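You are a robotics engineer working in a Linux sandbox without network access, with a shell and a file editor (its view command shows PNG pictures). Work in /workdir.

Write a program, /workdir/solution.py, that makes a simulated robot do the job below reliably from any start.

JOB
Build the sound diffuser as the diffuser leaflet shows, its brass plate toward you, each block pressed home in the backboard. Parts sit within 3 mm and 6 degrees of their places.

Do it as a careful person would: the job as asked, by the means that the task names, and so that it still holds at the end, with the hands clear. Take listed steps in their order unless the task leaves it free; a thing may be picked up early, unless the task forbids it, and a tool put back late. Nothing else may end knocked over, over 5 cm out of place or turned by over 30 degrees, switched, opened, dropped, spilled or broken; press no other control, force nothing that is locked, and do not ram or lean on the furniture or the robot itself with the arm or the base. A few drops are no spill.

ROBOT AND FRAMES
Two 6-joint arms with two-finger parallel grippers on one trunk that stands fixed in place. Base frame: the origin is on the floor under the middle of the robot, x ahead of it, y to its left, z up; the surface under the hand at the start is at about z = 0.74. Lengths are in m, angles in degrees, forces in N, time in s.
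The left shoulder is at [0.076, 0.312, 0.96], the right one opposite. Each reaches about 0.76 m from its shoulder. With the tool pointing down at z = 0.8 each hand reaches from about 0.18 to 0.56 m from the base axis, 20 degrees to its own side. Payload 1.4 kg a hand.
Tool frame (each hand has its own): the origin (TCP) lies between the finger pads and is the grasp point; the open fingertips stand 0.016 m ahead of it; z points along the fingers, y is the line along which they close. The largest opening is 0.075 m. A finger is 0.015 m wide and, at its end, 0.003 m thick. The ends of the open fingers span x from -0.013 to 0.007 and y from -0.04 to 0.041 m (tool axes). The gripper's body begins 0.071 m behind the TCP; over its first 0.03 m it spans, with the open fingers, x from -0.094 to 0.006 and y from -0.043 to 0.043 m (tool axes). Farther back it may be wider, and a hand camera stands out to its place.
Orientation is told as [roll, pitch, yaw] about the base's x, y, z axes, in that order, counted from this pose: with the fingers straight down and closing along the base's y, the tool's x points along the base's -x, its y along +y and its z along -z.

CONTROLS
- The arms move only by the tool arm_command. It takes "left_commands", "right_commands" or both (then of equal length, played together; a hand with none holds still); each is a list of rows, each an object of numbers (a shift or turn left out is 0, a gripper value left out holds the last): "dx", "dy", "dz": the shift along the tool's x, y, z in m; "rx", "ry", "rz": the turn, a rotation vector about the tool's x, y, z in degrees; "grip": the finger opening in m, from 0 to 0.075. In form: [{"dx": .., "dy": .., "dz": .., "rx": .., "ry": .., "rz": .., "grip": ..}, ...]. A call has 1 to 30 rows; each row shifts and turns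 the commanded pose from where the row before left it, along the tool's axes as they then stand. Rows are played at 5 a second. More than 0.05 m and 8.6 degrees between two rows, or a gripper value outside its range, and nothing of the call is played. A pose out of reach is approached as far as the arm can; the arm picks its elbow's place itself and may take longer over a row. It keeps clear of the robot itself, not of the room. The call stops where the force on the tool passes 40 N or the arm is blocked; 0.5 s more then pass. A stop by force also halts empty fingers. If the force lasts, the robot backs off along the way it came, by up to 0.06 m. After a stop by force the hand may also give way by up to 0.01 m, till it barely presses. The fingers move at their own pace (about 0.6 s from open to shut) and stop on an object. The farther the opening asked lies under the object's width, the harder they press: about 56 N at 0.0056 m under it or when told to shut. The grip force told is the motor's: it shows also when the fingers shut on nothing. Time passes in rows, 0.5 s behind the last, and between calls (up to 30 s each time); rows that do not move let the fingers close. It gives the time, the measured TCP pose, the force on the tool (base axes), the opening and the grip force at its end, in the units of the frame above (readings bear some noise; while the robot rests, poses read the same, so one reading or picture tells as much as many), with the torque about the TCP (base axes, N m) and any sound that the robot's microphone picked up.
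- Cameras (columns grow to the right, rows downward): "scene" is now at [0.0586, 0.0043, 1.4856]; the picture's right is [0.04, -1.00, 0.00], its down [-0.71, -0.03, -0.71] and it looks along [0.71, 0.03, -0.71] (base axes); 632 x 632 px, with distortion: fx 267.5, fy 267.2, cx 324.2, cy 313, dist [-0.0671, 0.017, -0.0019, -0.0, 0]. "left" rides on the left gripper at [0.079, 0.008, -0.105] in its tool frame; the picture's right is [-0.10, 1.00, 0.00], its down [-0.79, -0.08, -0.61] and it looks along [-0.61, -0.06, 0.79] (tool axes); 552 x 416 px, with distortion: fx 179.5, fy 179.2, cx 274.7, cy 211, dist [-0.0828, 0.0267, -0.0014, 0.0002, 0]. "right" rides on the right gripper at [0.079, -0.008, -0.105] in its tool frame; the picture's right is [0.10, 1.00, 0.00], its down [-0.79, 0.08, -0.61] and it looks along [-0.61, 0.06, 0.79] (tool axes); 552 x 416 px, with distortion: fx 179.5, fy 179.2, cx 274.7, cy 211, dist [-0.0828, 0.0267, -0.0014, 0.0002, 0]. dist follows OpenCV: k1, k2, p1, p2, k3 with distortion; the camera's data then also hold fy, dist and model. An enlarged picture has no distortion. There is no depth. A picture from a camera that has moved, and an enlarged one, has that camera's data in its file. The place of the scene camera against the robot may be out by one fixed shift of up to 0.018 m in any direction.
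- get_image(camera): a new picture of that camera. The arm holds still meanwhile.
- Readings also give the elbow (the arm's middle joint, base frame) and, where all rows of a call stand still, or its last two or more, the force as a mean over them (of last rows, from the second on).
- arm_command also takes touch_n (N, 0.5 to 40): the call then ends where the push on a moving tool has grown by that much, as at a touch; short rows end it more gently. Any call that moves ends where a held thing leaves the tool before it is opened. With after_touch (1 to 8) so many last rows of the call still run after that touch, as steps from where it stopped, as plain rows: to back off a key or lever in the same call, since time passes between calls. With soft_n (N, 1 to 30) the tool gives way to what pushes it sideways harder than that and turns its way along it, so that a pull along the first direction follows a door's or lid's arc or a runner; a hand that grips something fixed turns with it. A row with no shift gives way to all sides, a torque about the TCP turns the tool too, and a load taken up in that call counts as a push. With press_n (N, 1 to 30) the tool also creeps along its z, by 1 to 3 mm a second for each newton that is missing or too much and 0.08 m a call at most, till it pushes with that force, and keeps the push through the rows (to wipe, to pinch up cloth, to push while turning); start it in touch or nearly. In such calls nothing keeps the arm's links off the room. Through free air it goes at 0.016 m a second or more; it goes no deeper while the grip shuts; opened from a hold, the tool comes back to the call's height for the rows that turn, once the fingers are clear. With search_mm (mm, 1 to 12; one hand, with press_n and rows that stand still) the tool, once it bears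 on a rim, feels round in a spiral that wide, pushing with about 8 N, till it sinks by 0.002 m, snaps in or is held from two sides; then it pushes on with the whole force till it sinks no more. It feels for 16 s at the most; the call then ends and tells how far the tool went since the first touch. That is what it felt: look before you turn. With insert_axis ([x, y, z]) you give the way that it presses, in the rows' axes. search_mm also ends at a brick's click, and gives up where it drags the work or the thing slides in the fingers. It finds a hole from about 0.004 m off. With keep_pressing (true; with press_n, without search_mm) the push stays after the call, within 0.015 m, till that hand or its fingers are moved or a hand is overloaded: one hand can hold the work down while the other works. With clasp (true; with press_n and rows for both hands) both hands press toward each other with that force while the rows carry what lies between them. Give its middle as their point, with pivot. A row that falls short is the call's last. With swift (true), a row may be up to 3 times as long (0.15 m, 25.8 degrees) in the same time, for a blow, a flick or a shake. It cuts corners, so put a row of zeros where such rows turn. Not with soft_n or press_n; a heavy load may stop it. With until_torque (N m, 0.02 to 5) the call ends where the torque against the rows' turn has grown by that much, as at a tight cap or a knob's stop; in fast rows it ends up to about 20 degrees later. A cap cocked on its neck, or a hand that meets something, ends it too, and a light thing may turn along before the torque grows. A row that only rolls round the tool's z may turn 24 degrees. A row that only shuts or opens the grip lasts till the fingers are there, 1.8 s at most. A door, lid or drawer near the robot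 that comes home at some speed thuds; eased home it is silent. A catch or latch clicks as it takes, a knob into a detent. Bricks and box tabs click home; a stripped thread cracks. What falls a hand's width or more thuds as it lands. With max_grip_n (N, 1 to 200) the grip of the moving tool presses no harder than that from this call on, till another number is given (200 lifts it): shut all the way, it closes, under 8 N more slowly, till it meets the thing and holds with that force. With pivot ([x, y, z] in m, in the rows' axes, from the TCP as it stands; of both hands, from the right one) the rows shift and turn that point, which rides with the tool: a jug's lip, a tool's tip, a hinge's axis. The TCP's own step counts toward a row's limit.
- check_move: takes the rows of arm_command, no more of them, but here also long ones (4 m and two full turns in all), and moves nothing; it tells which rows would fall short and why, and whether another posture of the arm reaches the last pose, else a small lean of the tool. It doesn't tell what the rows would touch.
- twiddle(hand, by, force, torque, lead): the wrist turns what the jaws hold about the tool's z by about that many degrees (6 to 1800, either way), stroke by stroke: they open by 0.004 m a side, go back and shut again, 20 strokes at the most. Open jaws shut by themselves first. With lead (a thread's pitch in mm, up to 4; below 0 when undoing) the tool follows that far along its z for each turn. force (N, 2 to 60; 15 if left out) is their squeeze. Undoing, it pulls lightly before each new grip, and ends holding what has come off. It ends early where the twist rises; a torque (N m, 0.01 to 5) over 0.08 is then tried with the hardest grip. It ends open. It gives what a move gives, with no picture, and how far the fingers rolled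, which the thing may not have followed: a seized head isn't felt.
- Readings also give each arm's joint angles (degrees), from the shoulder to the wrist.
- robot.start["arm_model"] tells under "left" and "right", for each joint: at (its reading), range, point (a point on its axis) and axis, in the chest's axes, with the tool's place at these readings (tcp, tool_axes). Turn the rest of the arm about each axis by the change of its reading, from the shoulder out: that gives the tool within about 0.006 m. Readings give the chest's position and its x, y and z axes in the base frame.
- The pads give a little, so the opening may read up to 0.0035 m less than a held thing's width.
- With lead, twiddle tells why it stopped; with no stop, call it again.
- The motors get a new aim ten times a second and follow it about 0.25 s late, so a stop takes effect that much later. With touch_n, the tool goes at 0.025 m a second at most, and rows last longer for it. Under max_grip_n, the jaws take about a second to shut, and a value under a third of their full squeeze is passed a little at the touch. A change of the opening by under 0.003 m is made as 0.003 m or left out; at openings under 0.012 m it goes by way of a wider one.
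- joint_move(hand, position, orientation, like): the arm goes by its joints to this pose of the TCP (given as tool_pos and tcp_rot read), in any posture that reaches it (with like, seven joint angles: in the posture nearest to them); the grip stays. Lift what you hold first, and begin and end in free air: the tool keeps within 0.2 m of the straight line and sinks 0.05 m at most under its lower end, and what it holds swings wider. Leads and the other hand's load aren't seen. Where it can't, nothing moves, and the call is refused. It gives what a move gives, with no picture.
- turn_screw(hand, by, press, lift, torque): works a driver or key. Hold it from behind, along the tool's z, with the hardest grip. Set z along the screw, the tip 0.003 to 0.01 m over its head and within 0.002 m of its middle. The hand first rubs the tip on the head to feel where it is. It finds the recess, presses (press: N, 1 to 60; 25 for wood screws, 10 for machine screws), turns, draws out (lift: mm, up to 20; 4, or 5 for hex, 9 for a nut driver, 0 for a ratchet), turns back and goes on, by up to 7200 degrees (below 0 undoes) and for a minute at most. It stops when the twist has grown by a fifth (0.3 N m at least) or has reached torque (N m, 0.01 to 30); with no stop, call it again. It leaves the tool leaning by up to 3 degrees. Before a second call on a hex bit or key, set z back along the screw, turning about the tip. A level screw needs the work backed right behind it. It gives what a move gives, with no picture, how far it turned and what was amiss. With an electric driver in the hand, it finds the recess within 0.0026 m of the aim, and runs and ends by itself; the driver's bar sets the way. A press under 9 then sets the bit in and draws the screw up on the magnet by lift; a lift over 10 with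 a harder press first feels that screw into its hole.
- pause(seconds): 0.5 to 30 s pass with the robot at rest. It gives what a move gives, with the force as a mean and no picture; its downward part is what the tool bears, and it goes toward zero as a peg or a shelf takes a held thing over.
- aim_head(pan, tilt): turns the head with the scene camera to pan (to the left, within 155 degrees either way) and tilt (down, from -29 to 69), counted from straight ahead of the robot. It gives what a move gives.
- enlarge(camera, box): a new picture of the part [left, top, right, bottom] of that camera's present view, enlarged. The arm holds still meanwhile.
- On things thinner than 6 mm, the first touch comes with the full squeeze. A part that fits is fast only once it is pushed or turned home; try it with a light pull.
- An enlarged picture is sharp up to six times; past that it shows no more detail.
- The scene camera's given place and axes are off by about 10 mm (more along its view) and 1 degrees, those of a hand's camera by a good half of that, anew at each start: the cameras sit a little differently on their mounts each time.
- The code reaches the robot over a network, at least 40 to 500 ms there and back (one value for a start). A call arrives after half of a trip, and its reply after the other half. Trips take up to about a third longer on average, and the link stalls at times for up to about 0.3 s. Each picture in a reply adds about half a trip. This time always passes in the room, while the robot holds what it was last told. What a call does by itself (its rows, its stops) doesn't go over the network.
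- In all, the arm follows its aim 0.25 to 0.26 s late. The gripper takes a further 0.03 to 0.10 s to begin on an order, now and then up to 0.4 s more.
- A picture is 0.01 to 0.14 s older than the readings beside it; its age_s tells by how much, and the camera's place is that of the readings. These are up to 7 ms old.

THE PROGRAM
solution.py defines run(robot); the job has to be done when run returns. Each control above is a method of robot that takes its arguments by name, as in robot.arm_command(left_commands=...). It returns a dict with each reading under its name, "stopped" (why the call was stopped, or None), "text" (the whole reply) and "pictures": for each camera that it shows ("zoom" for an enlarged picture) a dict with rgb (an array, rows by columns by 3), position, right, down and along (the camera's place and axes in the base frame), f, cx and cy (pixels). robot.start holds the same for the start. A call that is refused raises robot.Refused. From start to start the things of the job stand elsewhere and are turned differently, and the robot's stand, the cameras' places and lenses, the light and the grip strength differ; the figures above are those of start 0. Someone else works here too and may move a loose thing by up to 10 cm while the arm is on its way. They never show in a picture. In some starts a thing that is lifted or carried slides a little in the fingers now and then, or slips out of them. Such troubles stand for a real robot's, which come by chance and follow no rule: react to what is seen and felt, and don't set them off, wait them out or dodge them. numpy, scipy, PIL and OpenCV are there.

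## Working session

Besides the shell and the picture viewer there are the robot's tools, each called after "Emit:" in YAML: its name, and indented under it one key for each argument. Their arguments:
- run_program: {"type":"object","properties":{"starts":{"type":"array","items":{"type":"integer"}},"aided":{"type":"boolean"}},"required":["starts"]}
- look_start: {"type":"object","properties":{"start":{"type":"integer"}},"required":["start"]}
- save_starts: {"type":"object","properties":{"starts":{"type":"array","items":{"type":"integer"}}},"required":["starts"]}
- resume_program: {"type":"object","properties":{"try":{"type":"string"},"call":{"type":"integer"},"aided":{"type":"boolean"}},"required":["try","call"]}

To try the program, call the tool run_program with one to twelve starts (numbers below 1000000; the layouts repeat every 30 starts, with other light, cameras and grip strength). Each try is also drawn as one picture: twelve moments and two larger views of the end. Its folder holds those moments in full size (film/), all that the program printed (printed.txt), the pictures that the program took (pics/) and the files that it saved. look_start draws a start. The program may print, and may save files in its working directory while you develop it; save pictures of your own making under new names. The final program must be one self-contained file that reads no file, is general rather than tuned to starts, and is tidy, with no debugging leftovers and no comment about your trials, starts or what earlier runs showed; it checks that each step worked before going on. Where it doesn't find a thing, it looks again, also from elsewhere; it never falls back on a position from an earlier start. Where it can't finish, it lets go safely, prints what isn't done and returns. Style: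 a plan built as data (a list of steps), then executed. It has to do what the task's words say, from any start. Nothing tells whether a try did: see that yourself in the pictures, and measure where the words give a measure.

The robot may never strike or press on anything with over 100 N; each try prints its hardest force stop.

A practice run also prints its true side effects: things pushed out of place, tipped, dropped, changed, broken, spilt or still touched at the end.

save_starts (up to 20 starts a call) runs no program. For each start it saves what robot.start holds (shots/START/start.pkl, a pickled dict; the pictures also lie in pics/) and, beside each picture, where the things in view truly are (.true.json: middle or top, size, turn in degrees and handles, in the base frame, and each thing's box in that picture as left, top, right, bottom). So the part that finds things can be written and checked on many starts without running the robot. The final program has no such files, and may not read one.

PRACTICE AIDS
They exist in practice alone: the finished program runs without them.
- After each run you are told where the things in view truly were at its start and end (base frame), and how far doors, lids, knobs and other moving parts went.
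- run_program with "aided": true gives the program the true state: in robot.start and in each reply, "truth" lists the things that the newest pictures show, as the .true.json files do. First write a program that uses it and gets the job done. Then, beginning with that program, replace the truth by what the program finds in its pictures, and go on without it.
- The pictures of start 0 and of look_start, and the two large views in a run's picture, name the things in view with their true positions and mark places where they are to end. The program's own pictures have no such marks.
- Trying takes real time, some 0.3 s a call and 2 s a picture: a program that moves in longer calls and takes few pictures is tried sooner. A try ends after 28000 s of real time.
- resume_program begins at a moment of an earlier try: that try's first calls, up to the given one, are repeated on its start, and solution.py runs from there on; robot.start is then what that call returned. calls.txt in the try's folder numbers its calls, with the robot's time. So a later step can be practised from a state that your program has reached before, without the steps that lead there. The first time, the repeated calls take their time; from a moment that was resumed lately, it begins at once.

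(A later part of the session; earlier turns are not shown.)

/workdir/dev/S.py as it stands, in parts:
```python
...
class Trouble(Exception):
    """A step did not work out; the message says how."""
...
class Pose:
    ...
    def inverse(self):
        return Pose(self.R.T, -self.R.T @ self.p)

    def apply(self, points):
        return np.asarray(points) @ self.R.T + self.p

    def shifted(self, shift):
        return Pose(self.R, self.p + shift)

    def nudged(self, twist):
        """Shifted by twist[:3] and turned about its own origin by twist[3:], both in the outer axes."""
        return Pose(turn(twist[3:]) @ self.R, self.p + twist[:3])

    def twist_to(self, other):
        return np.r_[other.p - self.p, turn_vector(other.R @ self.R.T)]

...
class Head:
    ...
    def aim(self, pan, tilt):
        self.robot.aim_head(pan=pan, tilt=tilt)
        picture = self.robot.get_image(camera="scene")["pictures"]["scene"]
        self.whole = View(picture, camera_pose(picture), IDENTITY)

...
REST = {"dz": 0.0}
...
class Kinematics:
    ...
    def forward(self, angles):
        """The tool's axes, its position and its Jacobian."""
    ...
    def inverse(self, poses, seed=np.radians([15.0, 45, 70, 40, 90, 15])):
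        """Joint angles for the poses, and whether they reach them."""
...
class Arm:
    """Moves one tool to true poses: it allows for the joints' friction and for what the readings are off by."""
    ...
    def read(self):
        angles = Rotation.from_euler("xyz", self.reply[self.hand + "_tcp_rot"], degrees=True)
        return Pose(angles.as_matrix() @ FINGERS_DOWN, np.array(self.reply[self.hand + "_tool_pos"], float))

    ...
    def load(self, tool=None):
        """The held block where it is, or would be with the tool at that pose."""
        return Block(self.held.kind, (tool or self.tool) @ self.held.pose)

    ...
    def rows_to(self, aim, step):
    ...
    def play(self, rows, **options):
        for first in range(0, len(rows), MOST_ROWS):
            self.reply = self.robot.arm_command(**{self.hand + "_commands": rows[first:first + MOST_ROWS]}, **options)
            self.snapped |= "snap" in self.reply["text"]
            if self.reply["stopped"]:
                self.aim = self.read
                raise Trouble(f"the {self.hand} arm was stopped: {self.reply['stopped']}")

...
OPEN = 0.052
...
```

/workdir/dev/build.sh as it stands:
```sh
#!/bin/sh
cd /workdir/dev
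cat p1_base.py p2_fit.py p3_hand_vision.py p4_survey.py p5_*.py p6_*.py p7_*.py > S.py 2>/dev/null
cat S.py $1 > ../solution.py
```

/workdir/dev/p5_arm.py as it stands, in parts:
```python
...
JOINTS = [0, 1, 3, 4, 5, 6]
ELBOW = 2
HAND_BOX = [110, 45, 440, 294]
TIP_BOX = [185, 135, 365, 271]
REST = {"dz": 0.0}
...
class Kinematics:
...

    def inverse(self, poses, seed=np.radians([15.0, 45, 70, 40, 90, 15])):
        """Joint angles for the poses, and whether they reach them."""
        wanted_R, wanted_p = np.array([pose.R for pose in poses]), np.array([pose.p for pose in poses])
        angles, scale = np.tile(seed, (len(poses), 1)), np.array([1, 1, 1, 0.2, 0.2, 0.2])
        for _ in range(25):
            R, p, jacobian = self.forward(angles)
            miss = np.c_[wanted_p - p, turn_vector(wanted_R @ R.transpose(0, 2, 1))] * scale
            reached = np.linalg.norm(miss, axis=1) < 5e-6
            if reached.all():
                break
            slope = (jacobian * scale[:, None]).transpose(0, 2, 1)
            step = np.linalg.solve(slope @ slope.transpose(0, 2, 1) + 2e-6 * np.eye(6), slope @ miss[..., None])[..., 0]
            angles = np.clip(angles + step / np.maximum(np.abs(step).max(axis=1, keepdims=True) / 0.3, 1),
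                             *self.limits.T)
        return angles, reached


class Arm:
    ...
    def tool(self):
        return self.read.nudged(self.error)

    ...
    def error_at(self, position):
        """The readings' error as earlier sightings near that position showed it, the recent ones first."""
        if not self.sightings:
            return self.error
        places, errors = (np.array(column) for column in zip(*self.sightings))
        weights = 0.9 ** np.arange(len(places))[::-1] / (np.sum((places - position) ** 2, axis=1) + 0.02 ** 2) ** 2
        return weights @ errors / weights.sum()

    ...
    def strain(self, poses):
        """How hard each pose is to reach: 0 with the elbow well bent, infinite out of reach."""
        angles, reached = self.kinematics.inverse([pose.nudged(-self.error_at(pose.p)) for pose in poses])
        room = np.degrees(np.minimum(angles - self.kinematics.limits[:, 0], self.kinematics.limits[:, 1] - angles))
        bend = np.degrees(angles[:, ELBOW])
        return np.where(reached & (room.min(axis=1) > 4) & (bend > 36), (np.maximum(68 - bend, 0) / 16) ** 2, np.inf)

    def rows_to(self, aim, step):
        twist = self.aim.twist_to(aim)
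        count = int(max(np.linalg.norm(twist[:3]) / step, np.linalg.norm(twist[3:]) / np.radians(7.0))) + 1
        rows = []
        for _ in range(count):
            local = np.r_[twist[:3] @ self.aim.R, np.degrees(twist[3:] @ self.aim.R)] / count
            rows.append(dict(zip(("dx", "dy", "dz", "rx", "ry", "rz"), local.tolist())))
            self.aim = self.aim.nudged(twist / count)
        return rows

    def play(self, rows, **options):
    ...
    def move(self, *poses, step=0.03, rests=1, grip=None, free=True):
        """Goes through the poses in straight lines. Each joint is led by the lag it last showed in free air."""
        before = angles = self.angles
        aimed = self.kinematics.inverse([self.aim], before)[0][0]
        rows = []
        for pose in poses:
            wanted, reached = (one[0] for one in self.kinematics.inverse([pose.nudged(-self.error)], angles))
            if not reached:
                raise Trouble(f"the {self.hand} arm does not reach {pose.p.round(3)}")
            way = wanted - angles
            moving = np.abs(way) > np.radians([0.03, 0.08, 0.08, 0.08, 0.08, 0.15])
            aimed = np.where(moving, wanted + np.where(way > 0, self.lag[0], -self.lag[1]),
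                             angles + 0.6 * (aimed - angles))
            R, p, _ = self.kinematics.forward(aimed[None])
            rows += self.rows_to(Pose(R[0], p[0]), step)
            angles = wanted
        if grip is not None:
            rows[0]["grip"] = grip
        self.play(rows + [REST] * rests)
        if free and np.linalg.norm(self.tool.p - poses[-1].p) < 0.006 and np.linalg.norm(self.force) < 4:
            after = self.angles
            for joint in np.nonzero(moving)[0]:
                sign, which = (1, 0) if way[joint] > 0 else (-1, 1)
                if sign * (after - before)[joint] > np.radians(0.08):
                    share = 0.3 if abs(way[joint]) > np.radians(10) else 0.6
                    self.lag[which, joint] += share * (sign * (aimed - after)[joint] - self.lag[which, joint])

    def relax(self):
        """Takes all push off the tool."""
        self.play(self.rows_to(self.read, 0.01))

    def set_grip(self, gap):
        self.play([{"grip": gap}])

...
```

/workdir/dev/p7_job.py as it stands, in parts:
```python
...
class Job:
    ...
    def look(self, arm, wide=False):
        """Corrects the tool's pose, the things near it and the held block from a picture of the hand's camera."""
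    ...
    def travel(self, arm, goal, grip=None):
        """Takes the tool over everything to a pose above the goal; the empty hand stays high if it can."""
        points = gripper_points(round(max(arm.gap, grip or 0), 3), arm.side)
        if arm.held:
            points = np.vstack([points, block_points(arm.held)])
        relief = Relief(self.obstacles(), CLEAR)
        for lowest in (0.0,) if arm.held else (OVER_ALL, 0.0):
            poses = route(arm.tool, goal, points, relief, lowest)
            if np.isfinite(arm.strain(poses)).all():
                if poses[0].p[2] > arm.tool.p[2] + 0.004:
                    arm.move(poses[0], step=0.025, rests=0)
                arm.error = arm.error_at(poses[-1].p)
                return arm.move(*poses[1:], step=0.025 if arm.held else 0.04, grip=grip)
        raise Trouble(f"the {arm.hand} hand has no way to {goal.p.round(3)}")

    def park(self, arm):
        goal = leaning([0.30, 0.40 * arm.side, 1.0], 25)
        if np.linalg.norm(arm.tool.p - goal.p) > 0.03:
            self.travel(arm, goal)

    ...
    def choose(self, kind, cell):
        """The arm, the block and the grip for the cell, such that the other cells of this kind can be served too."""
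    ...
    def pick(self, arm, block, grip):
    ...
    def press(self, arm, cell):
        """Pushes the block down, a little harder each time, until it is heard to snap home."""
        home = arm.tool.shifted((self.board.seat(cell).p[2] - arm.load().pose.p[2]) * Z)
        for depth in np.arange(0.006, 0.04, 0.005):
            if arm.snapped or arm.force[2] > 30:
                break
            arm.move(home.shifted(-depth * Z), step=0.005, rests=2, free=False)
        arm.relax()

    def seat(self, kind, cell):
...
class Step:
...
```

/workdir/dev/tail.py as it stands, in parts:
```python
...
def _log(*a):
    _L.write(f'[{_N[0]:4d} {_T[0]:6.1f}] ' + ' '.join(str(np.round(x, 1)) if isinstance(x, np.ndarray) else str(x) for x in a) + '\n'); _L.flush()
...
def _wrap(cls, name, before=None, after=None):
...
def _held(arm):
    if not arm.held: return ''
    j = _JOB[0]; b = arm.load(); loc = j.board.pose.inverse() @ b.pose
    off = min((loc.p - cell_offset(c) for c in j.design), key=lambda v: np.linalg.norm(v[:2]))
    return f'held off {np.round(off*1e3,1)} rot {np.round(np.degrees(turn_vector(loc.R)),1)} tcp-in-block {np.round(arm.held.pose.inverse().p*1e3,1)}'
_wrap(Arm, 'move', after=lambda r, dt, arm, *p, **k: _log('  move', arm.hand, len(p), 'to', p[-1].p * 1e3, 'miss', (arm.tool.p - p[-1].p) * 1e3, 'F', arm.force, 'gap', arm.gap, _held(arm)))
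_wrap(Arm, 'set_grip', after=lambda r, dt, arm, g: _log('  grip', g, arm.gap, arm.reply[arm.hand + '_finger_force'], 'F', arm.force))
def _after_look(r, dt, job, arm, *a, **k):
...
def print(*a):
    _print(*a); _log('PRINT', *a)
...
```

```bash
cd /workdir/runs/013_start3; sed -n 20,45p calls.txt; python - <<'EOF'
import re,numpy as np
L=open('log.txt').read().split('\n')
cell=None
for i,l in enumerate(L):
    if 'choose' in l: print(l[14:110])
    if ' look ' in l and 'held off' in l:
        off=re.search(r'held off \[([^\]]*)\] rot \[([^\]]*)\]',l)
        o=np.array(off.group(1).split(),float)
        prev=L[i-2]
        F=re.search(r'F \[([^\]]*)\]',prev).group(1)
        m=re.search(r'miss \[([^\]]*)\]',prev).group(1)
        if float(m.split()[2])>2.5 or o[2]<7: print('     ',l[:6],'off',o,'rot',off.group(2),'| miss',m,'F',F, 'IN' if o[2]<7 else '')
EOF
```

```text
20 30.4 s enlarge
21 32.7 s arm_command
22 32.8 s enlarge
23 34.7 s arm_command
24 36.3 s arm_command
25 37.8 s arm_command
26 40.2 s arm_command
27 40.4 s enlarge
28 42.1 s arm_command
29 42.3 s enlarge
30 44.0 s arm_command
31 44.1 s enlarge
32 46.5 s arm_command
33 48.0 s arm_command
34 49.5 s arm_command
35 50.9 s arm_command
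36 52.4 s arm_command
37 53.9 s arm_command
38 55.3 s arm_command
39 57.0 s arm_command
40 58.0 s arm_command
41 59.9 s arm_command
42 61.8 s arm_command
43 61.9 s enlarge
44 64.4 s arm_command
45 64.5 s enlarge
choose ('short', (0, 1)) 0.2s left [596.5 119.6 762. ] yaw -3 tilt 35
      [  31  off [-1.4  0.3  4.9] rot -0.   0.6  0.2 | miss 1.5 0.5 0.6 F -2.6  2.5  0.3 IN
choose ('short', (1, 3)) 0.2s left [517.  120.9 762. ] yaw 1 tilt 40
      [  54  off [-1.1 -0.2 10.5] rot  0.  -0.2 -0.2 | miss  1.3 -0.1  6.  F -1.  -0.6  4.  
      [  59  off [-0.1 -0.5 11.9] rot -0.4 -1.8  0.3 | miss  0.7 -0.1  4.8 F -1.6  0.9  2.9 
      [  64  off [-0.6 -0.1  2.3] rot -0.1  0.5  0.2 | miss  1.1 -0.2  0.4 F  2.3 -2.6  0.  IN
choose ('short', (2, 0)) 0.1s left [436.4 196.  762. ] yaw -3 tilt 20
      [  87  off [-0.4  0.4 11.1] rot  0.2 -0.5 -0.1 | miss 1.2 0.2 6.5 F -1.4  0.5  3.4 
      [  92  off [-0.5  0.  11.1] rot  0.2 -0.5  0.  | miss 1.5 0.8 7.1 F -1.1  0.3  4.8 
      [  97  off [-1.6 -0.2 11.2] rot  0.1 -0.2  0.  | miss 0.1 0.  6.6 F -2.4  3.3  4.8 
      [ 102  off [-1.4  0.1  3.7] rot  0.7 -0.4  0.2 | miss -0.6 -1.2 -0.7 F 0.2 0.2 0.6 IN
choose ('short', (2, 4)) 0.1s right [ 430.8 -238.6  762. ] yaw -1 tilt 25
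      [ 127  off [-1.8  0.1  3.7] rot  0.   0.7 -0.  | miss -0.3  0.3 -0.4 F 0.1 0.4 0.9 IN
choose ('medium', (0, 3)) 0.2s right [ 588.3 -240.6  762. ] yaw -8 tilt 30
      [ 154  off [-0.3 -0.   4.1] rot  0.2 -0.5  0.1 | miss  0.9  1.5 -0.  F -0.4  0.6  0.1 IN
choose ('medium', (1, 0)) 0.2s left [435.4 122.6 762. ] yaw 7 tilt 25
      [ 185  off [-1.3 -0.2  4.7] rot -0.2  0.  -0.1 | miss -0.7 -2.3  0.8 F  0.5 -0.7  0.1 IN
choose ('medium', (2, 2)) 0.1s right [ 508.7 -239.4  762. ] yaw -2 tilt 20
      [ 211  off [-0.8  0.3  5.6] rot  0.1 -0.2  0.1 | miss 1.  0.2 1.3 F  0.  -0.4 -0.2 IN
choose ('tall', (0, 0)) 0.3s left [497.8 271.3 762. ] yaw 1 tilt 35
      [ 247  off [-0.5  0.5  4.5] rot -0.6 -0.4  0.2 | miss -0.3 -1.4  0.3 F -0.2  0.2  0.1 IN
choose ('tall', (0, 4)) 0.2s right [ 507.2 -314.   762. ] yaw -7 tilt 30
      [ 299  off [-0.9  0.6  9.9] rot -0.4 -0.5  0.2 | miss  1.2 -1.3  5.3 F  0.1 -0.6  3.7 
      [ 307  off [-0.1  0.5  6.1] rot -0.1 -0.4 -0.  | miss 1.2 0.8 1.9 F 0.4 1.3 0.  IN
choose ('tall', (2, 1)) 0.2s right [ 427.2 -312.8  762. ] yaw -5 tilt 30
      [ 334  off [-0.7  2.2 26.4] rot  0.3 -0.2  0.3 | miss -0.8  1.9  8.9 F -1.9 -0.8  3.6 
      [ 341  off [-0.6  0.4  3.6] rot  0.1  0.  -0.1 | miss -0.6  2.1 -0.1 F  0.3  0.3 -0.5 IN
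choose ('tall', (2, 3)) 0.1s right [ 583.1 -312.9  762. ] yaw -5 tilt 30
      [ 373  off [-0.9  0.6  3.7] rot -0.2 -0.8  0.1 | miss  1.7 -1.2 -0.9 F -0.4 -0.4 -0.2 IN
choose ('extra tall', (0, 2)) 0.2s left [514.  196.9 762. ] yaw 4 tilt 50
      [ 399  off [-0.1 -0.8  3.4] rot  0.7  0.4 -0.6 | miss  1.4 -1.1  0.1 F -4.2  3.8 -0.7 IN
choose ('extra tall', (1, 1)) 0.2s left [591.1 193.7 762. ] yaw 0 tilt 40
      [ 435  off [ 3.2 -3.  26.2] rot -0.  -0.8 -0.1 | miss 3.4 0.4 8.4 F -2.   2.1  0.2 
      [ 445  off [ 0.1 -0.9  5.2] rot -0.2 -0.4 -0.1 | miss  1.2 -0.4  1.5 F -0.2 -1.1 -0.1 IN
choose ('extra tall', (1, 4)) 0.1s right [ 484.8 -389.8  762. ] yaw 6 tilt 25
      [ 480  off [-0.5  0.1  8.2] rot  0.2 -0.  -0.1 | miss 0.4 2.  4.2 F -1.4 -0.2  2.5 
      [ 485  off [-1.2  0.7  3.5] rot -0.1 -0.3  0.  | miss  0.   0.9 -1.4 F -0.1  0.5 -0.6 IN
```

```bash
cd /workdir/dev; python - <<'EOF'
import pickle
s=pickle.load(open('../shots/3/start.pkl','rb'))
open('e7.py','w').write('''

import pickle
MODEL=%r
CHEST=%r
def run(robot):
    print(list(robot.start))
    st=dict(robot.start); r=robot.pause(seconds=0.5); st.update(r); st['arm_model']=MODEL; st['chest position']=CHEST
    st['pictures']={'left':dict(right=X,down=Y,along=Z,position=X)}
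    robot.start=st
    A=Arm(robot,'left'); out=[]
    p=A.read
    A.reply=robot.joint_move(hand='left',position=p.p.tolist(),orientation=r['left_tcp_rot']); A.aim=p
    def rec(tag):
        q=A.angles; qa=A.kinematics.inverse([A.aim],q)[0][0]; J=A.kinematics.forward(q[None])[2][0]
        W=np.r_[A.force,A.reply['left_ft_torque']]
        out.append((tag,q,qa,J,W,A.read.p))
        print(tag,'dq',np.degrees(qa-q).round(2),'tau',(-J.T@W).round(2),'W',W.round(2),'p',((A.read.p-p.p)*1e3).round(1),'snap' in A.reply['text'])
    rec('0')
    for d in (5,10,15,20,25,30,35,40,45,50,55,60,40,20,10):
        A.play(A.rows_to(p.shifted(-d*1e-3*Z),0.005)+[REST]*3); rec(d)
    A.play(A.rows_to(p.shifted(-20*1e-3*Z),0.005)+[REST]*3); rec('base')
    base=A.kinematics.inverse([A.aim],A.angles)[0][0]
    for j in range(6):
        for s in (2,4,-2,-4,0):
            R,pp,_=A.kinematics.forward((base+np.eye(6)[j]*np.radians(s*(0.4,0.4,.6,1,1,1)[j]))[None])
            A.play(A.rows_to(Pose(R[0],pp[0]),0.01)+[REST]*3); rec((j,s))
    pickle.dump(out,open('out.pkl','wb'))
''' % (s['arm_model'], s['chest position']))
EOF
./build.sh e7.py
```

```text
(no output)
```

Emit:
resume_program:
  try: "013_start3"
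  call: 31
  aided: true

```text
start 3: the program ran to its end; ended at 121 s after 48 calls; force stops 0; side effects: diffuser block10 is still touched; picture: runs/014_start3/film.png
truly, at the start (base frame, m): short block middle [0.45, 0.22, 0.768], turned -93.0 degrees; tall block middle [0.61, -0.29, 0.793], turned -93.0 degrees; medium block middle [0.53, -0.215, 0.781], turned -91.0 degrees; tall block middle [0.51, 0.295, 0.793], turned -90.0 degrees; short block middle [0.45, -0.215, 0.768], turned -89.0 degrees; medium block middle [0.45, 0.145, 0.781], turned -83.0 degrees; extra tall block middle [0.53, 0.22, 0.806], turned -86.0 degrees; short block middle [0.53, 0.145, 0.768], turned -88.0 degrees; extra tall block middle [0.51, -0.365, 0.806], turned -83.0 degrees; tall block middle [0.45, -0.29, 0.793], turned -94.0 degrees; short block middle [0.61, 0.145, 0.768], turned -95.0 degrees; extra tall block middle [0.61, 0.22, 0.806], turned -88.0 degrees; medium block middle [0.61, -0.215, 0.781], turned -96.0 degrees; tall block middle [0.53, -0.29, 0.793], turned -97.0 degrees; diffuser backboard middle [0.52, -0.035, 0.761], turned -90.0 degrees; diffuser tray middle [0.56, -0.035, 0.751], turned -90.0 degrees
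truly, at the end (base frame, m): short block middle [0.45, 0.22, 0.768], turned -93.0 degrees; tall block middle [0.61, -0.29, 0.793], turned -93.0 degrees; medium block middle [0.53, -0.215, 0.781], turned -91.0 degrees; tall block middle [0.51, 0.295, 0.793], turned -90.0 degrees; short block middle [0.45, -0.215, 0.768], turned -89.0 degrees; medium block middle [0.45, 0.145, 0.781], turned -83.0 degrees; extra tall block middle [0.53, 0.22, 0.806], turned -86.0 degrees; short block middle [0.53, 0.145, 0.768], turned -88.0 degrees; extra tall block middle [0.51, -0.365, 0.806], turned -83.0 degrees; tall block middle [0.45, -0.29, 0.793], turned -94.0 degrees; short block middle [0.564, 0.006, 0.78], turned -91.0 degrees; extra tall block middle [0.61, 0.22, 0.806], turned -88.0 degrees; medium block middle [0.61, -0.215, 0.781], turned -96.0 degrees; tall block middle [0.53, -0.29, 0.793], turned -97.0 degrees; diffuser tray middle [0.56, -0.035, 0.751], turned -90.0 degrees; diffuser backboard middle [0.522, -0.036, 0.761], turned -90.0 degrees
  -2.7] False
(2, 0) dq [ 0.08  1.09  1.72 -2.48 -0.28  0.08] tau [-0.09  1.38  0.43 -0.19 -0.12  0.05] W [-1.68  0.8   3.1   0.04  0.06  0.02] p [ 2.8  0.  -3.2] False
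(3, 2) dq [ 0.11  1.05  1.79 -0.6  -0.22  0.08] tau [-0.12  2.28  1.32  0.32 -0.12 -0.01] W [-0.22 -0.16  4.17  0.01  0.05  0.03] p [ 2.7  0.2 -3.4] False
(3, 4) dq [ 0.14  1.08  1.65  1.47 -0.11  0.17] tau [-0.32  2.56  1.48  0.38 -0.04 -0.07] W [-0.58 -0.35  4.63 -0.06  0.03  0.03] p [ 2.4  0.5 -3.9] False
(3, -2) dq [ 0.2   1.    1.86 -4.49 -0.22  0.19] tau [ 0.03  1.77  0.37 -0.43 -0.19  0.05] W [-2.78  1.63  4.24  0.03  0.12  0.06] p [ 3.7  0.7 -3.3] False
(3, -4) dq [ 0.14  1.13  1.53 -6.   -0.35  0.16] tau [-0.6   3.75  1.52 -0.17 -0.1  -0.01] W [-3.44  0.71  7.93  0.02  0.24  0.09] p [ 4.   0.2 -3.1] False
(3, 0) dq [ 0.18  1.2   1.36 -1.99 -0.28  0.16] tau [-0.3   3.16  1.22 -0.2  -0.09  0.04] W [-2.95  1.16  6.76 -0.03  0.21  0.01] p [ 3.6  0.7 -3.4] False
(4, 2) dq [ 0.14  1.18  1.45 -2.13  1.57  0.19] tau [-0.7   2.52  1.14  0.01  0.08  0.01] W [-2.05 -0.11  5.14 -0.03  0.16 -0.03] p [ 3.5  0.9 -3.2] False
(4, 4) dq [-0.1   1.24  1.29 -2.1   2.57  0.1 ] tau [-0.91  1.3   0.61  0.03  0.25 -0.03] W [-1.48 -0.83  2.61 -0.07  0.12 -0.05] p [ 3.1  1.6 -2.8] False
(4, -2) dq [-0.03  1.19  1.3  -1.88 -2.46  0.24] tau [ 0.18  2.89  1.42  0.16 -0.24  0.06] W [-1.01  1.    5.65 -0.01  0.08 -0.01] p [ 2.8 -0.6 -3.6] False
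(4, -4) dq [ 0.08  1.28  1.11 -1.67 -3.79  0.23] tau [ 0.38  3.86  1.57 -0.11 -0.49  0.06] W [-2.71  2.18  8.01  0.07  0.07  0.12] p [ 2.6 -1.4 -3.9] False
(4, 0) dq [ 0.12  1.26  1.23 -1.86 -0.17  0.23] tau [-0.23  3.19  1.44  0.01 -0.17  0.03] W [-2.06  0.72  6.52  0.03  0.15  0.04] p [ 3.2  0.  -3.4] False
(5, 2) dq [ 0.09  1.21  1.35 -1.97 -0.22  1.87] tau [ 0.19  2.38  0.85 -0.2  -0.21  0.19] W [-2.    1.84  5.14  0.01  0.1  -0.12] p [ 3.1 -0.4 -3.4] False
(5, 4) dq [ 0.12  1.23  1.33 -2.16 -0.43  2.73] tau [-0.29  3.08  1.17 -0.22 -0.15  0.33] W [-2.62  1.48  6.65  0.11  0.15 -0.23] p [ 2.9 -0.1 -3.5] False
(5, -2) dq [ 0.06  1.24  1.29 -1.87 -0.24 -0.96] tau [-0.59  2.55  1.37  0.25  0.03 -0.11] W [-1.22 -0.62  4.83 -0.04  0.11  0.09] p [ 3.1  0.1 -3.2] False
(5, -4) dq [ 0.05  1.29  1.17 -1.7  -0.14 -2.39] tau [-0.39  2.54  1.37  0.25 -0.02 -0.36] W [-1.3  -0.68  4.8  -0.12  0.15  0.34] p [ 3.1  0.1 -3.2] False
(5, 0) dq [ 0.02  1.27  1.17 -1.68 -0.27  0.96] tau [-0.23  2.7   1.16 -0.04 -0.12  0.  ] W [-2.01  0.67  5.58  0.    0.15  0.05] p [ 3.1 -0.3 -3.3] False
```

```bash
cd /workdir/runs/014_start3; head -34 printed.txt | cut -c1-200
```

```text
['stopped', 'text', 'time_s', 'left_tool_pos', 'left_tcp_rot', 'left_force', 'left_ft_torque', 'left_finger_gap', 'left_finger_force', 'left_joint angles', 'left_elbow', 'right_tool_pos', 'right_tcp_r
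0 dq [ 0.08  0.04  0.01 -0.01  0.08 -0.  ] tau [-0.6  -0.04 -0.16 -0.14  0.17 -0.04] W [-1.2  -0.5   0.1  -0.02  0.01  0.01] p [0.4 0.4 0.4] False
5 dq [ 0.09  0.47  0.31 -0.74  0.09  0.01] tau [-0.01  0.23  0.33  0.22  0.01 -0.01] W [ 0.87 -0.53  0.17  0.01  0.02 -0.01] p [0.4 0.6 0.2] False
10 dq [ 0.06  0.86  0.27 -0.88  0.02 -0.03] tau [-0.13  0.12  0.3   0.22  0.   -0.03] W [ 0.89 -0.88 -0.05  0.06  0.01  0.04] p [ 0.6  0.3 -1.5] False
15 dq [ 0.08  1.26  0.31 -1.27  0.12  0.01] tau [ 0.06  0.31  0.25  0.09 -0.01  0.01] W [ 0.4  -0.1   0.54  0.01  0.05 -0.01] p [ 0.5  0.3 -3. ] False
20 dq [ 0.14  1.67  0.59 -1.98  0.09 -0.03] tau [-0.05  0.81  0.18 -0.18 -0.07  0.01] W [-1.35  0.67  1.91  0.    0.03  0.03] p [ 0.8  0.8 -3.5] False
25 dq [ 0.15  2.2   0.67 -2.48  0.05  0.01] tau [-0.17  2.    0.72 -0.16 -0.17  0.03] W [-2.14  0.85  4.32  0.05  0.05  0.06] p [ 1.   1.  -3.7] False
30 dq [ 0.01  2.55  1.09 -3.32 -0.06 -0.05] tau [-0.42  2.82  1.02 -0.26 -0.12  0.07] W [-2.99  0.93  6.18  0.06  0.17  0.03] p [ 0.5 -0.1 -4.1] False
35 dq [ 0.08  3.03  1.26 -3.98 -0.07 -0.07] tau [-0.48  3.6   1.27 -0.34 -0.19  0.06] W [-3.97  1.32  7.91  0.07  0.19  0.07] p [ 0.9  0.6 -4.5] False
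40 dq [ 0.11  3.6   1.2  -4.39 -0.11 -0.02] tau [-0.2   4.14  1.36 -0.48 -0.29  0.09] W [-4.62  2.25  9.22  0.05  0.24  0.08] p [ 1.1  0.9 -4.9] False
45 dq [ 0.04  3.99  1.59 -5.2  -0.18 -0.01] tau [-0.44  4.55  1.36 -0.65 -0.33  0.1 ] W [-5.96  2.56 10.28  0.08  0.2   0.1 ] p [ 1.1  0.3 -5.2] False
50 dq [ 0.04  4.51  1.64 -5.72 -0.31  0.01] tau [-0.63  5.31  1.52 -0.83 -0.31  0.08] W [-7.36  2.95 12.13  0.05  0.29  0.13] p [ 1.4  0.6 -5.6] False
55 dq [ 0.05  5.02  1.68 -6.27 -0.53  0.01] tau [-0.62  6.16  1.78 -0.92 -0.39  0.12] W [-8.4   3.61 14.    0.04  0.29  0.12] p [ 1.7  1.2 -6.1] False
60 dq [ 0.03  5.56  1.71 -6.8  -0.68 -0.  ] tau [-0.85  6.85  2.24 -0.75 -0.38  0.11] W [-8.47  3.21 15.15  0.03  0.27  0.11] p [ 1.9  1.3 -6.4] False
40 dq [ 0.02  3.49  1.19 -4.08 -0.67  0.11] tau [-0.6   5.35  1.61 -0.75 -0.3   0.1 ] W [-7.04  2.86 12.09  0.03  0.29  0.1 ] p [ 2.   1.2 -5.2] False
20 dq [ 0.05  1.53  0.53 -1.45 -0.65  0.15] tau [-0.2   3.55  1.07 -0.48 -0.24  0.07] W [-4.5   2.23  7.97 -0.01  0.18  0.05] p [ 2.4  1.3 -3.9] False
10 dq [ 0.05  0.66  0.07 -0.12 -0.66  0.14] tau [-0.2   2.38  0.78 -0.24 -0.13  0.02] W [-2.91  1.31  5.19 -0.04  0.08  0.03] p [ 2.5  1.2 -2.9] False
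base dq [ 0.03  1.53  0.57 -1.51 -0.67  0.12] tau [ 0.04  1.61 -0.02 -0.73 -0.21  0.04] W [-4.11  2.4   4.37  0.    0.12  0.09] p [ 2.3  1.1 -3.7] False
(0, 2) dq [ 0.5   1.54  0.61 -1.56 -0.68  0.1 ] tau [ 0.41  1.84  0.18 -0.59 -0.28  0.1 ] W [-3.47  2.97  4.57 -0.06  0.06  0.  ] p [ 0.6 -1.7 -3.5] False
(0, 4) dq [ 1.08  1.49  0.74 -1.6  -1.05  0.09] tau [ 0.59  1.17  0.01 -0.49 -0.28  0.15] W [-2.24  2.65  3.1  -0.01  0.06 -0.04] p [ 0.2 -2.9 -3. ] False
(0, -2) dq [-0.68  1.56  0.56 -1.49 -0.62  0.21] tau [-0.55  2.21  0.65 -0.32 -0.07  0.02] W [-3.38  0.84  4.99  0.02  0.08  0.05] p [ 2.8  1.8 -3.5] False
(0, -4) dq [-1.22  1.61  0.52 -1.49 -0.15  0.12] tau [-1.34  3.29  0.88 -0.59  0.07  0.04] W [-5.73  0.66  7.62  0.05  0.2   0.05] p [ 3.5  2.9 -3.6] False
(0, 0) dq [ 0.05  1.56  0.61 -1.51 -0.12  0.18] tau [-0.52  2.97  1.13 -0.18 -0.06  0.02] W [-3.09  0.77  6.36  0.    0.16  0.03] p [ 1.9 -0.2 -3.6] False
(1, 2) dq [ 0.13  2.3   0.67 -1.56  0.    0.15] tau [-0.29  2.87  1.14 -0.15 -0.14  0.07] W [-2.49  0.91  6.11  0.05  0.16  0.01] p [ 2.1  0.2 -4. ] False
(1, 4) dq [ 0.15  3.04  0.66 -1.53 -0.08  0.14] tau [-0.44  3.21  1.13 -0.29 -0.14  0.04] W [-3.6   1.19  7.    0.03  0.16  0.06] p [ 2.2  0.6 -4.6] False
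(1, -2) dq [ 0.12  0.72  0.73 -1.61 -0.14  0.14] tau [-0.13  1.91  0.36 -0.47 -0.14  0.05] W [-3.39  1.72  4.59 -0.01  0.1   0.04] p [ 2.4  0.3 -3.4] False
(1, -4) dq [ 0.1   0.06  0.71 -1.63 -0.19  0.16] tau [-0.15  1.38  0.41 -0.21 -0.05 -0.02] W [-1.83  0.7   3.14 -0.01  0.12  0.06] p [ 2.5  0.2 -2.2] False
(1, 0) dq [ 0.11  1.49  0.76 -1.61 -0.14  0.14] tau [-0.02  1.7   0.64 -0.12 -0.1   0.05] W [-1.49  0.87  3.67  0.    0.11  0.  ] p [ 2.4  0.2 -3.5] False
(2, 2) dq [ 0.09  1.51  1.86 -1.53 -0.15  0.13] tau [-0.16  2.65  1.33  0.16 -0.13 -0.01] W [-1.13  0.29  5.18  0.    0.1   0.04] p [ 2.2  0.2 -3.8] False
(2, 4) dq [ 0.14  1.52  2.9  -1.35 -0.09  0.1 ] tau [-0.62  4.94  2.72  0.53 -0.16 -0.02] W [-1.38 -0.52  9.35  0.05  0.17  0.06] p [ 2.3  0.5 -4.4] False
(2, -2) dq [ 0.06  1.42 -0.17 -1.83 -0.2   0.17] tau [ 0.03  0.48 -0.79 -0.99 -0.13  0.08] W [-4.54  2.74  2.41 -0.01  0.07  0.04] p [ 2.5 -0.2 -3. ] False
(2, -4) dq [ 0.09  1.08 -0.56 -2.59 -0.27  0.1 ] tau [ 0.3  -0.21 -1.4  -1.31 -0.21  0.15] W [-5.14  3.67  1.48  0.02  0.06  0.03] p [ 3.   0.  -2.7] False
(2, 0) dq [ 0.08  1.09  1.72 -2.48 -0.28  0.08] tau [-0.09  1.38  0.43 -0.19 -0.12  0.05] W [-1.68  0.8   3.1   0.04  0.06  0.02] p [ 2.8  0.  -3.2] False
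(3, 2) dq [ 0.11  1.05  1.79 -0.6  -0.22  0.08] tau [-0.12  2.28  1.32  0.32 -0.12 -0.01] W [-0.22 -0.16  4.17  0.01  0.05  0.03] p [ 2.7  0.2 -3.4] False
```

```bash
cd /workdir/dev
python - <<'EOF'
import re
s=open('p5_arm.py').read()
s=s.replace('''ELBOW = 2
''','''ELBOW = 2
STIFFNESS = np.array([80, 80, 80, 10, 10, 10.0])
''')
s=s.replace('''    def rows_to(self, aim, step):
        twist = self.aim.twist_to(aim)
        count = int(max(np.linalg.norm(twist[:3]) / step, np.linalg.norm(twist[3:]) / np.radians(7.0))) + 1
''','''    def reaches(self, poses):
        return self.kinematics.inverse([pose.nudged(-self.error_at(pose.p)) for pose in poses])[1].all()

    def rows_to(self, angles, step):
        """The rows that take the aim to the pose that belongs to these joint angles."""
        twist = self.aim.twist_to(self.kinematics.pose(angles))
        count = int(max(np.linalg.norm(twist[:3]) / step, np.linalg.norm(twist[3:]) / np.radians(7.0))) + 1
''')
s=s.replace('''    def inverse(self, poses, seed''','''    def pose(self, angles):
        R, p, _ = self.forward(angles[None])
        return Pose(R[0], p[0])

    def inverse(self, poses, seed''')
s=s.replace('''        rows = []
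        for pose in poses:
            wanted, reached = (one[0] for one in self.kinematics.inverse([pose.nudged(-self.error)], angles))
            if not reached:
                raise Trouble(f"the {self.hand} arm does not reach {pose.p.round(3)}")
            way = wanted - angles
''','''        postures, reached = self.kinematics.inverse([pose.nudged(-self.error) for pose in poses], before)
        if not reached[-1]:
            raise Trouble(f"the {self.hand} arm does not reach {poses[-1].p.round(3)}")
        rows = []
        for wanted in postures:
            way = wanted - angles
''')
s=s.replace('''            R, p, _ = self.kinematics.forward(aimed[None])
            rows += self.rows_to(Pose(R[0], p[0]), step)
''','''            rows += self.rows_to(aimed, step)
''')
s=s.replace('''    def relax(self):
        """Takes all push off the tool."""
        self.play(self.rows_to(self.read, 0.01))
''','''    def push(self, point, *forces, step=0.015, rests=1):
        """Bears on what it touches at the point with each force in turn, by aiming the soft joints beyond it."""
        angles = self.angles
        jacobian = self.kinematics.forward(angles[None])[2][0]
        rows = []
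        for force in forces:
            bend = jacobian.T @ np.r_[force, np.cross(point - self.tool.p, force)] / STIFFNESS
            lead = self.lag.mean(axis=0) * np.tanh(bend / np.radians(0.3)) + (self.lag[0] - self.lag[1]) / 2
            rows += self.rows_to(angles + bend + lead, step)
        self.play(rows + [REST] * rests)

    def relax(self):
        self.push(self.tool.p, np.zeros(3), step=0.03, rests=0)
''')
open('p5_arm.py','w').write(s)
s=open('p7_job.py').read()
s=s.replace('''            if np.isfinite(arm.strain(poses)).all():
                if poses[0]''','''            if arm.reaches(poses[1:]) and (not lowest or np.isfinite(arm.strain(poses[-1:])).all()):
                if poses[0]''')
s=s.replace('''        home = arm.tool.shifted((self.board.seat(cell).p[2] - arm.load().pose.p[2]) * Z)
        for depth in np.arange(0.006, 0.04, 0.005):
            if arm.snapped or arm.force[2] > 30:
                break
            arm.move(home.shifted(-depth * Z), step=0.005, rests=2, free=False)
        arm.relax()
''','''        for force in (8, 14, 18, 22, 26, 30):
            if arm.snapped:
                break
            arm.push(arm.load().pose.p, -force * Z, rests=2)
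        arm.relax()
''')
open('p7_job.py','w').write(s)
t=open('tail.py').read()
t=t.replace("_wrap(Arm, 'set_grip'","_wrap(Arm, 'push', after=lambda r, dt, arm, p, *f, **k: _log('  push', len(f), np.array(f[-1]), 'F', arm.force, 'T', np.array(arm.reply[arm.hand + '_ft_torque']) * 10, _held(arm)))\n_wrap(Arm, 'set_grip'")
open('tail.py','w').write(t)
EOF
cat > e8.py <<'EOF'

def assembly(job):
    k = int(abs(job.arms[0].robot.start['left_tool_pos'][0]) * 1e4) % 4
    seed = int(abs(job.arms[0].robot.start['left_tool_pos'][1]) * 1e4)
    kind, cell = [('short', (2, 0)), ('medium', (0, 3)), ('short', (2, 4)), ('tall', (0, 0))][k]
    def exp():
        rng = np.random.default_rng(seed)
        arm, block, grip = job.choose(kind, cell)
        job.pick(arm, block, grip)
        tool_for = lambda offset: job.board.seat(cell) @ Pose(np.eye(3), offset) @ arm.held.pose.inverse()
        offset = lambda: job.board.seat(cell).inverse().apply(arm.load().pose.p)
        job.travel(arm, tool_for(0.03 * Z)); job.look(arm)
        for n in range(9):
            aside = np.r_[rng.uniform(-0.0035, 0.002), rng.uniform(-0.0025, 0.0025), 0]
            arm.move(tool_for(aside + 0.017 * Z), step=0.01)
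            arm.move(tool_for(aside + 0.004 * Z), step=0.004, free=False)
            job.look(arm); a = offset(); b = None
            if a[2] > 0.007:
                arm.push(arm.load().pose.p, *[np.array([x, y, -5.0]) for x, y in ((-3, 0), (0, 3), (3, 0), (0, -3), (-3, 0), (0, 0))])
                job.look(arm); b = offset()
                arm.relax()
            print(kind, cell, 'aim', (aside[:2] * 1e3).round(1), 'landed', (a * 1e3).round(1), 'stirred', None if b is None else (b * 1e3).round(1), job.board.pose.p.round(4))
            if n >= 6 and offset()[2] < 0.007: break
            arm.move(arm.tool.shifted((0.026 - offset()[2]) * Z), step=0.01)
        job.press(arm, cell); arm.set_grip(OPEN); arm.held = None
        job.park(arm)
    return [Step('exp', exp)]
EOF
cat tail.py e8.py > /tmp/t.py; ./build.sh /tmp/t.py; python - <<'EOF'
import pickle
for k in range(12):
    s=pickle.load(open(f'../shots/{k}/start.pkl','rb')); print(k,int(abs(s['left_tool_pos'][0])*1e4)%4,end='; ')
EOF
```

```text
0 2; 1 1; 2 2; 3 2; 4 0; 5 2; 6 0; 7 3; 8 3; 9 3; 10 0; 11 2; 
```

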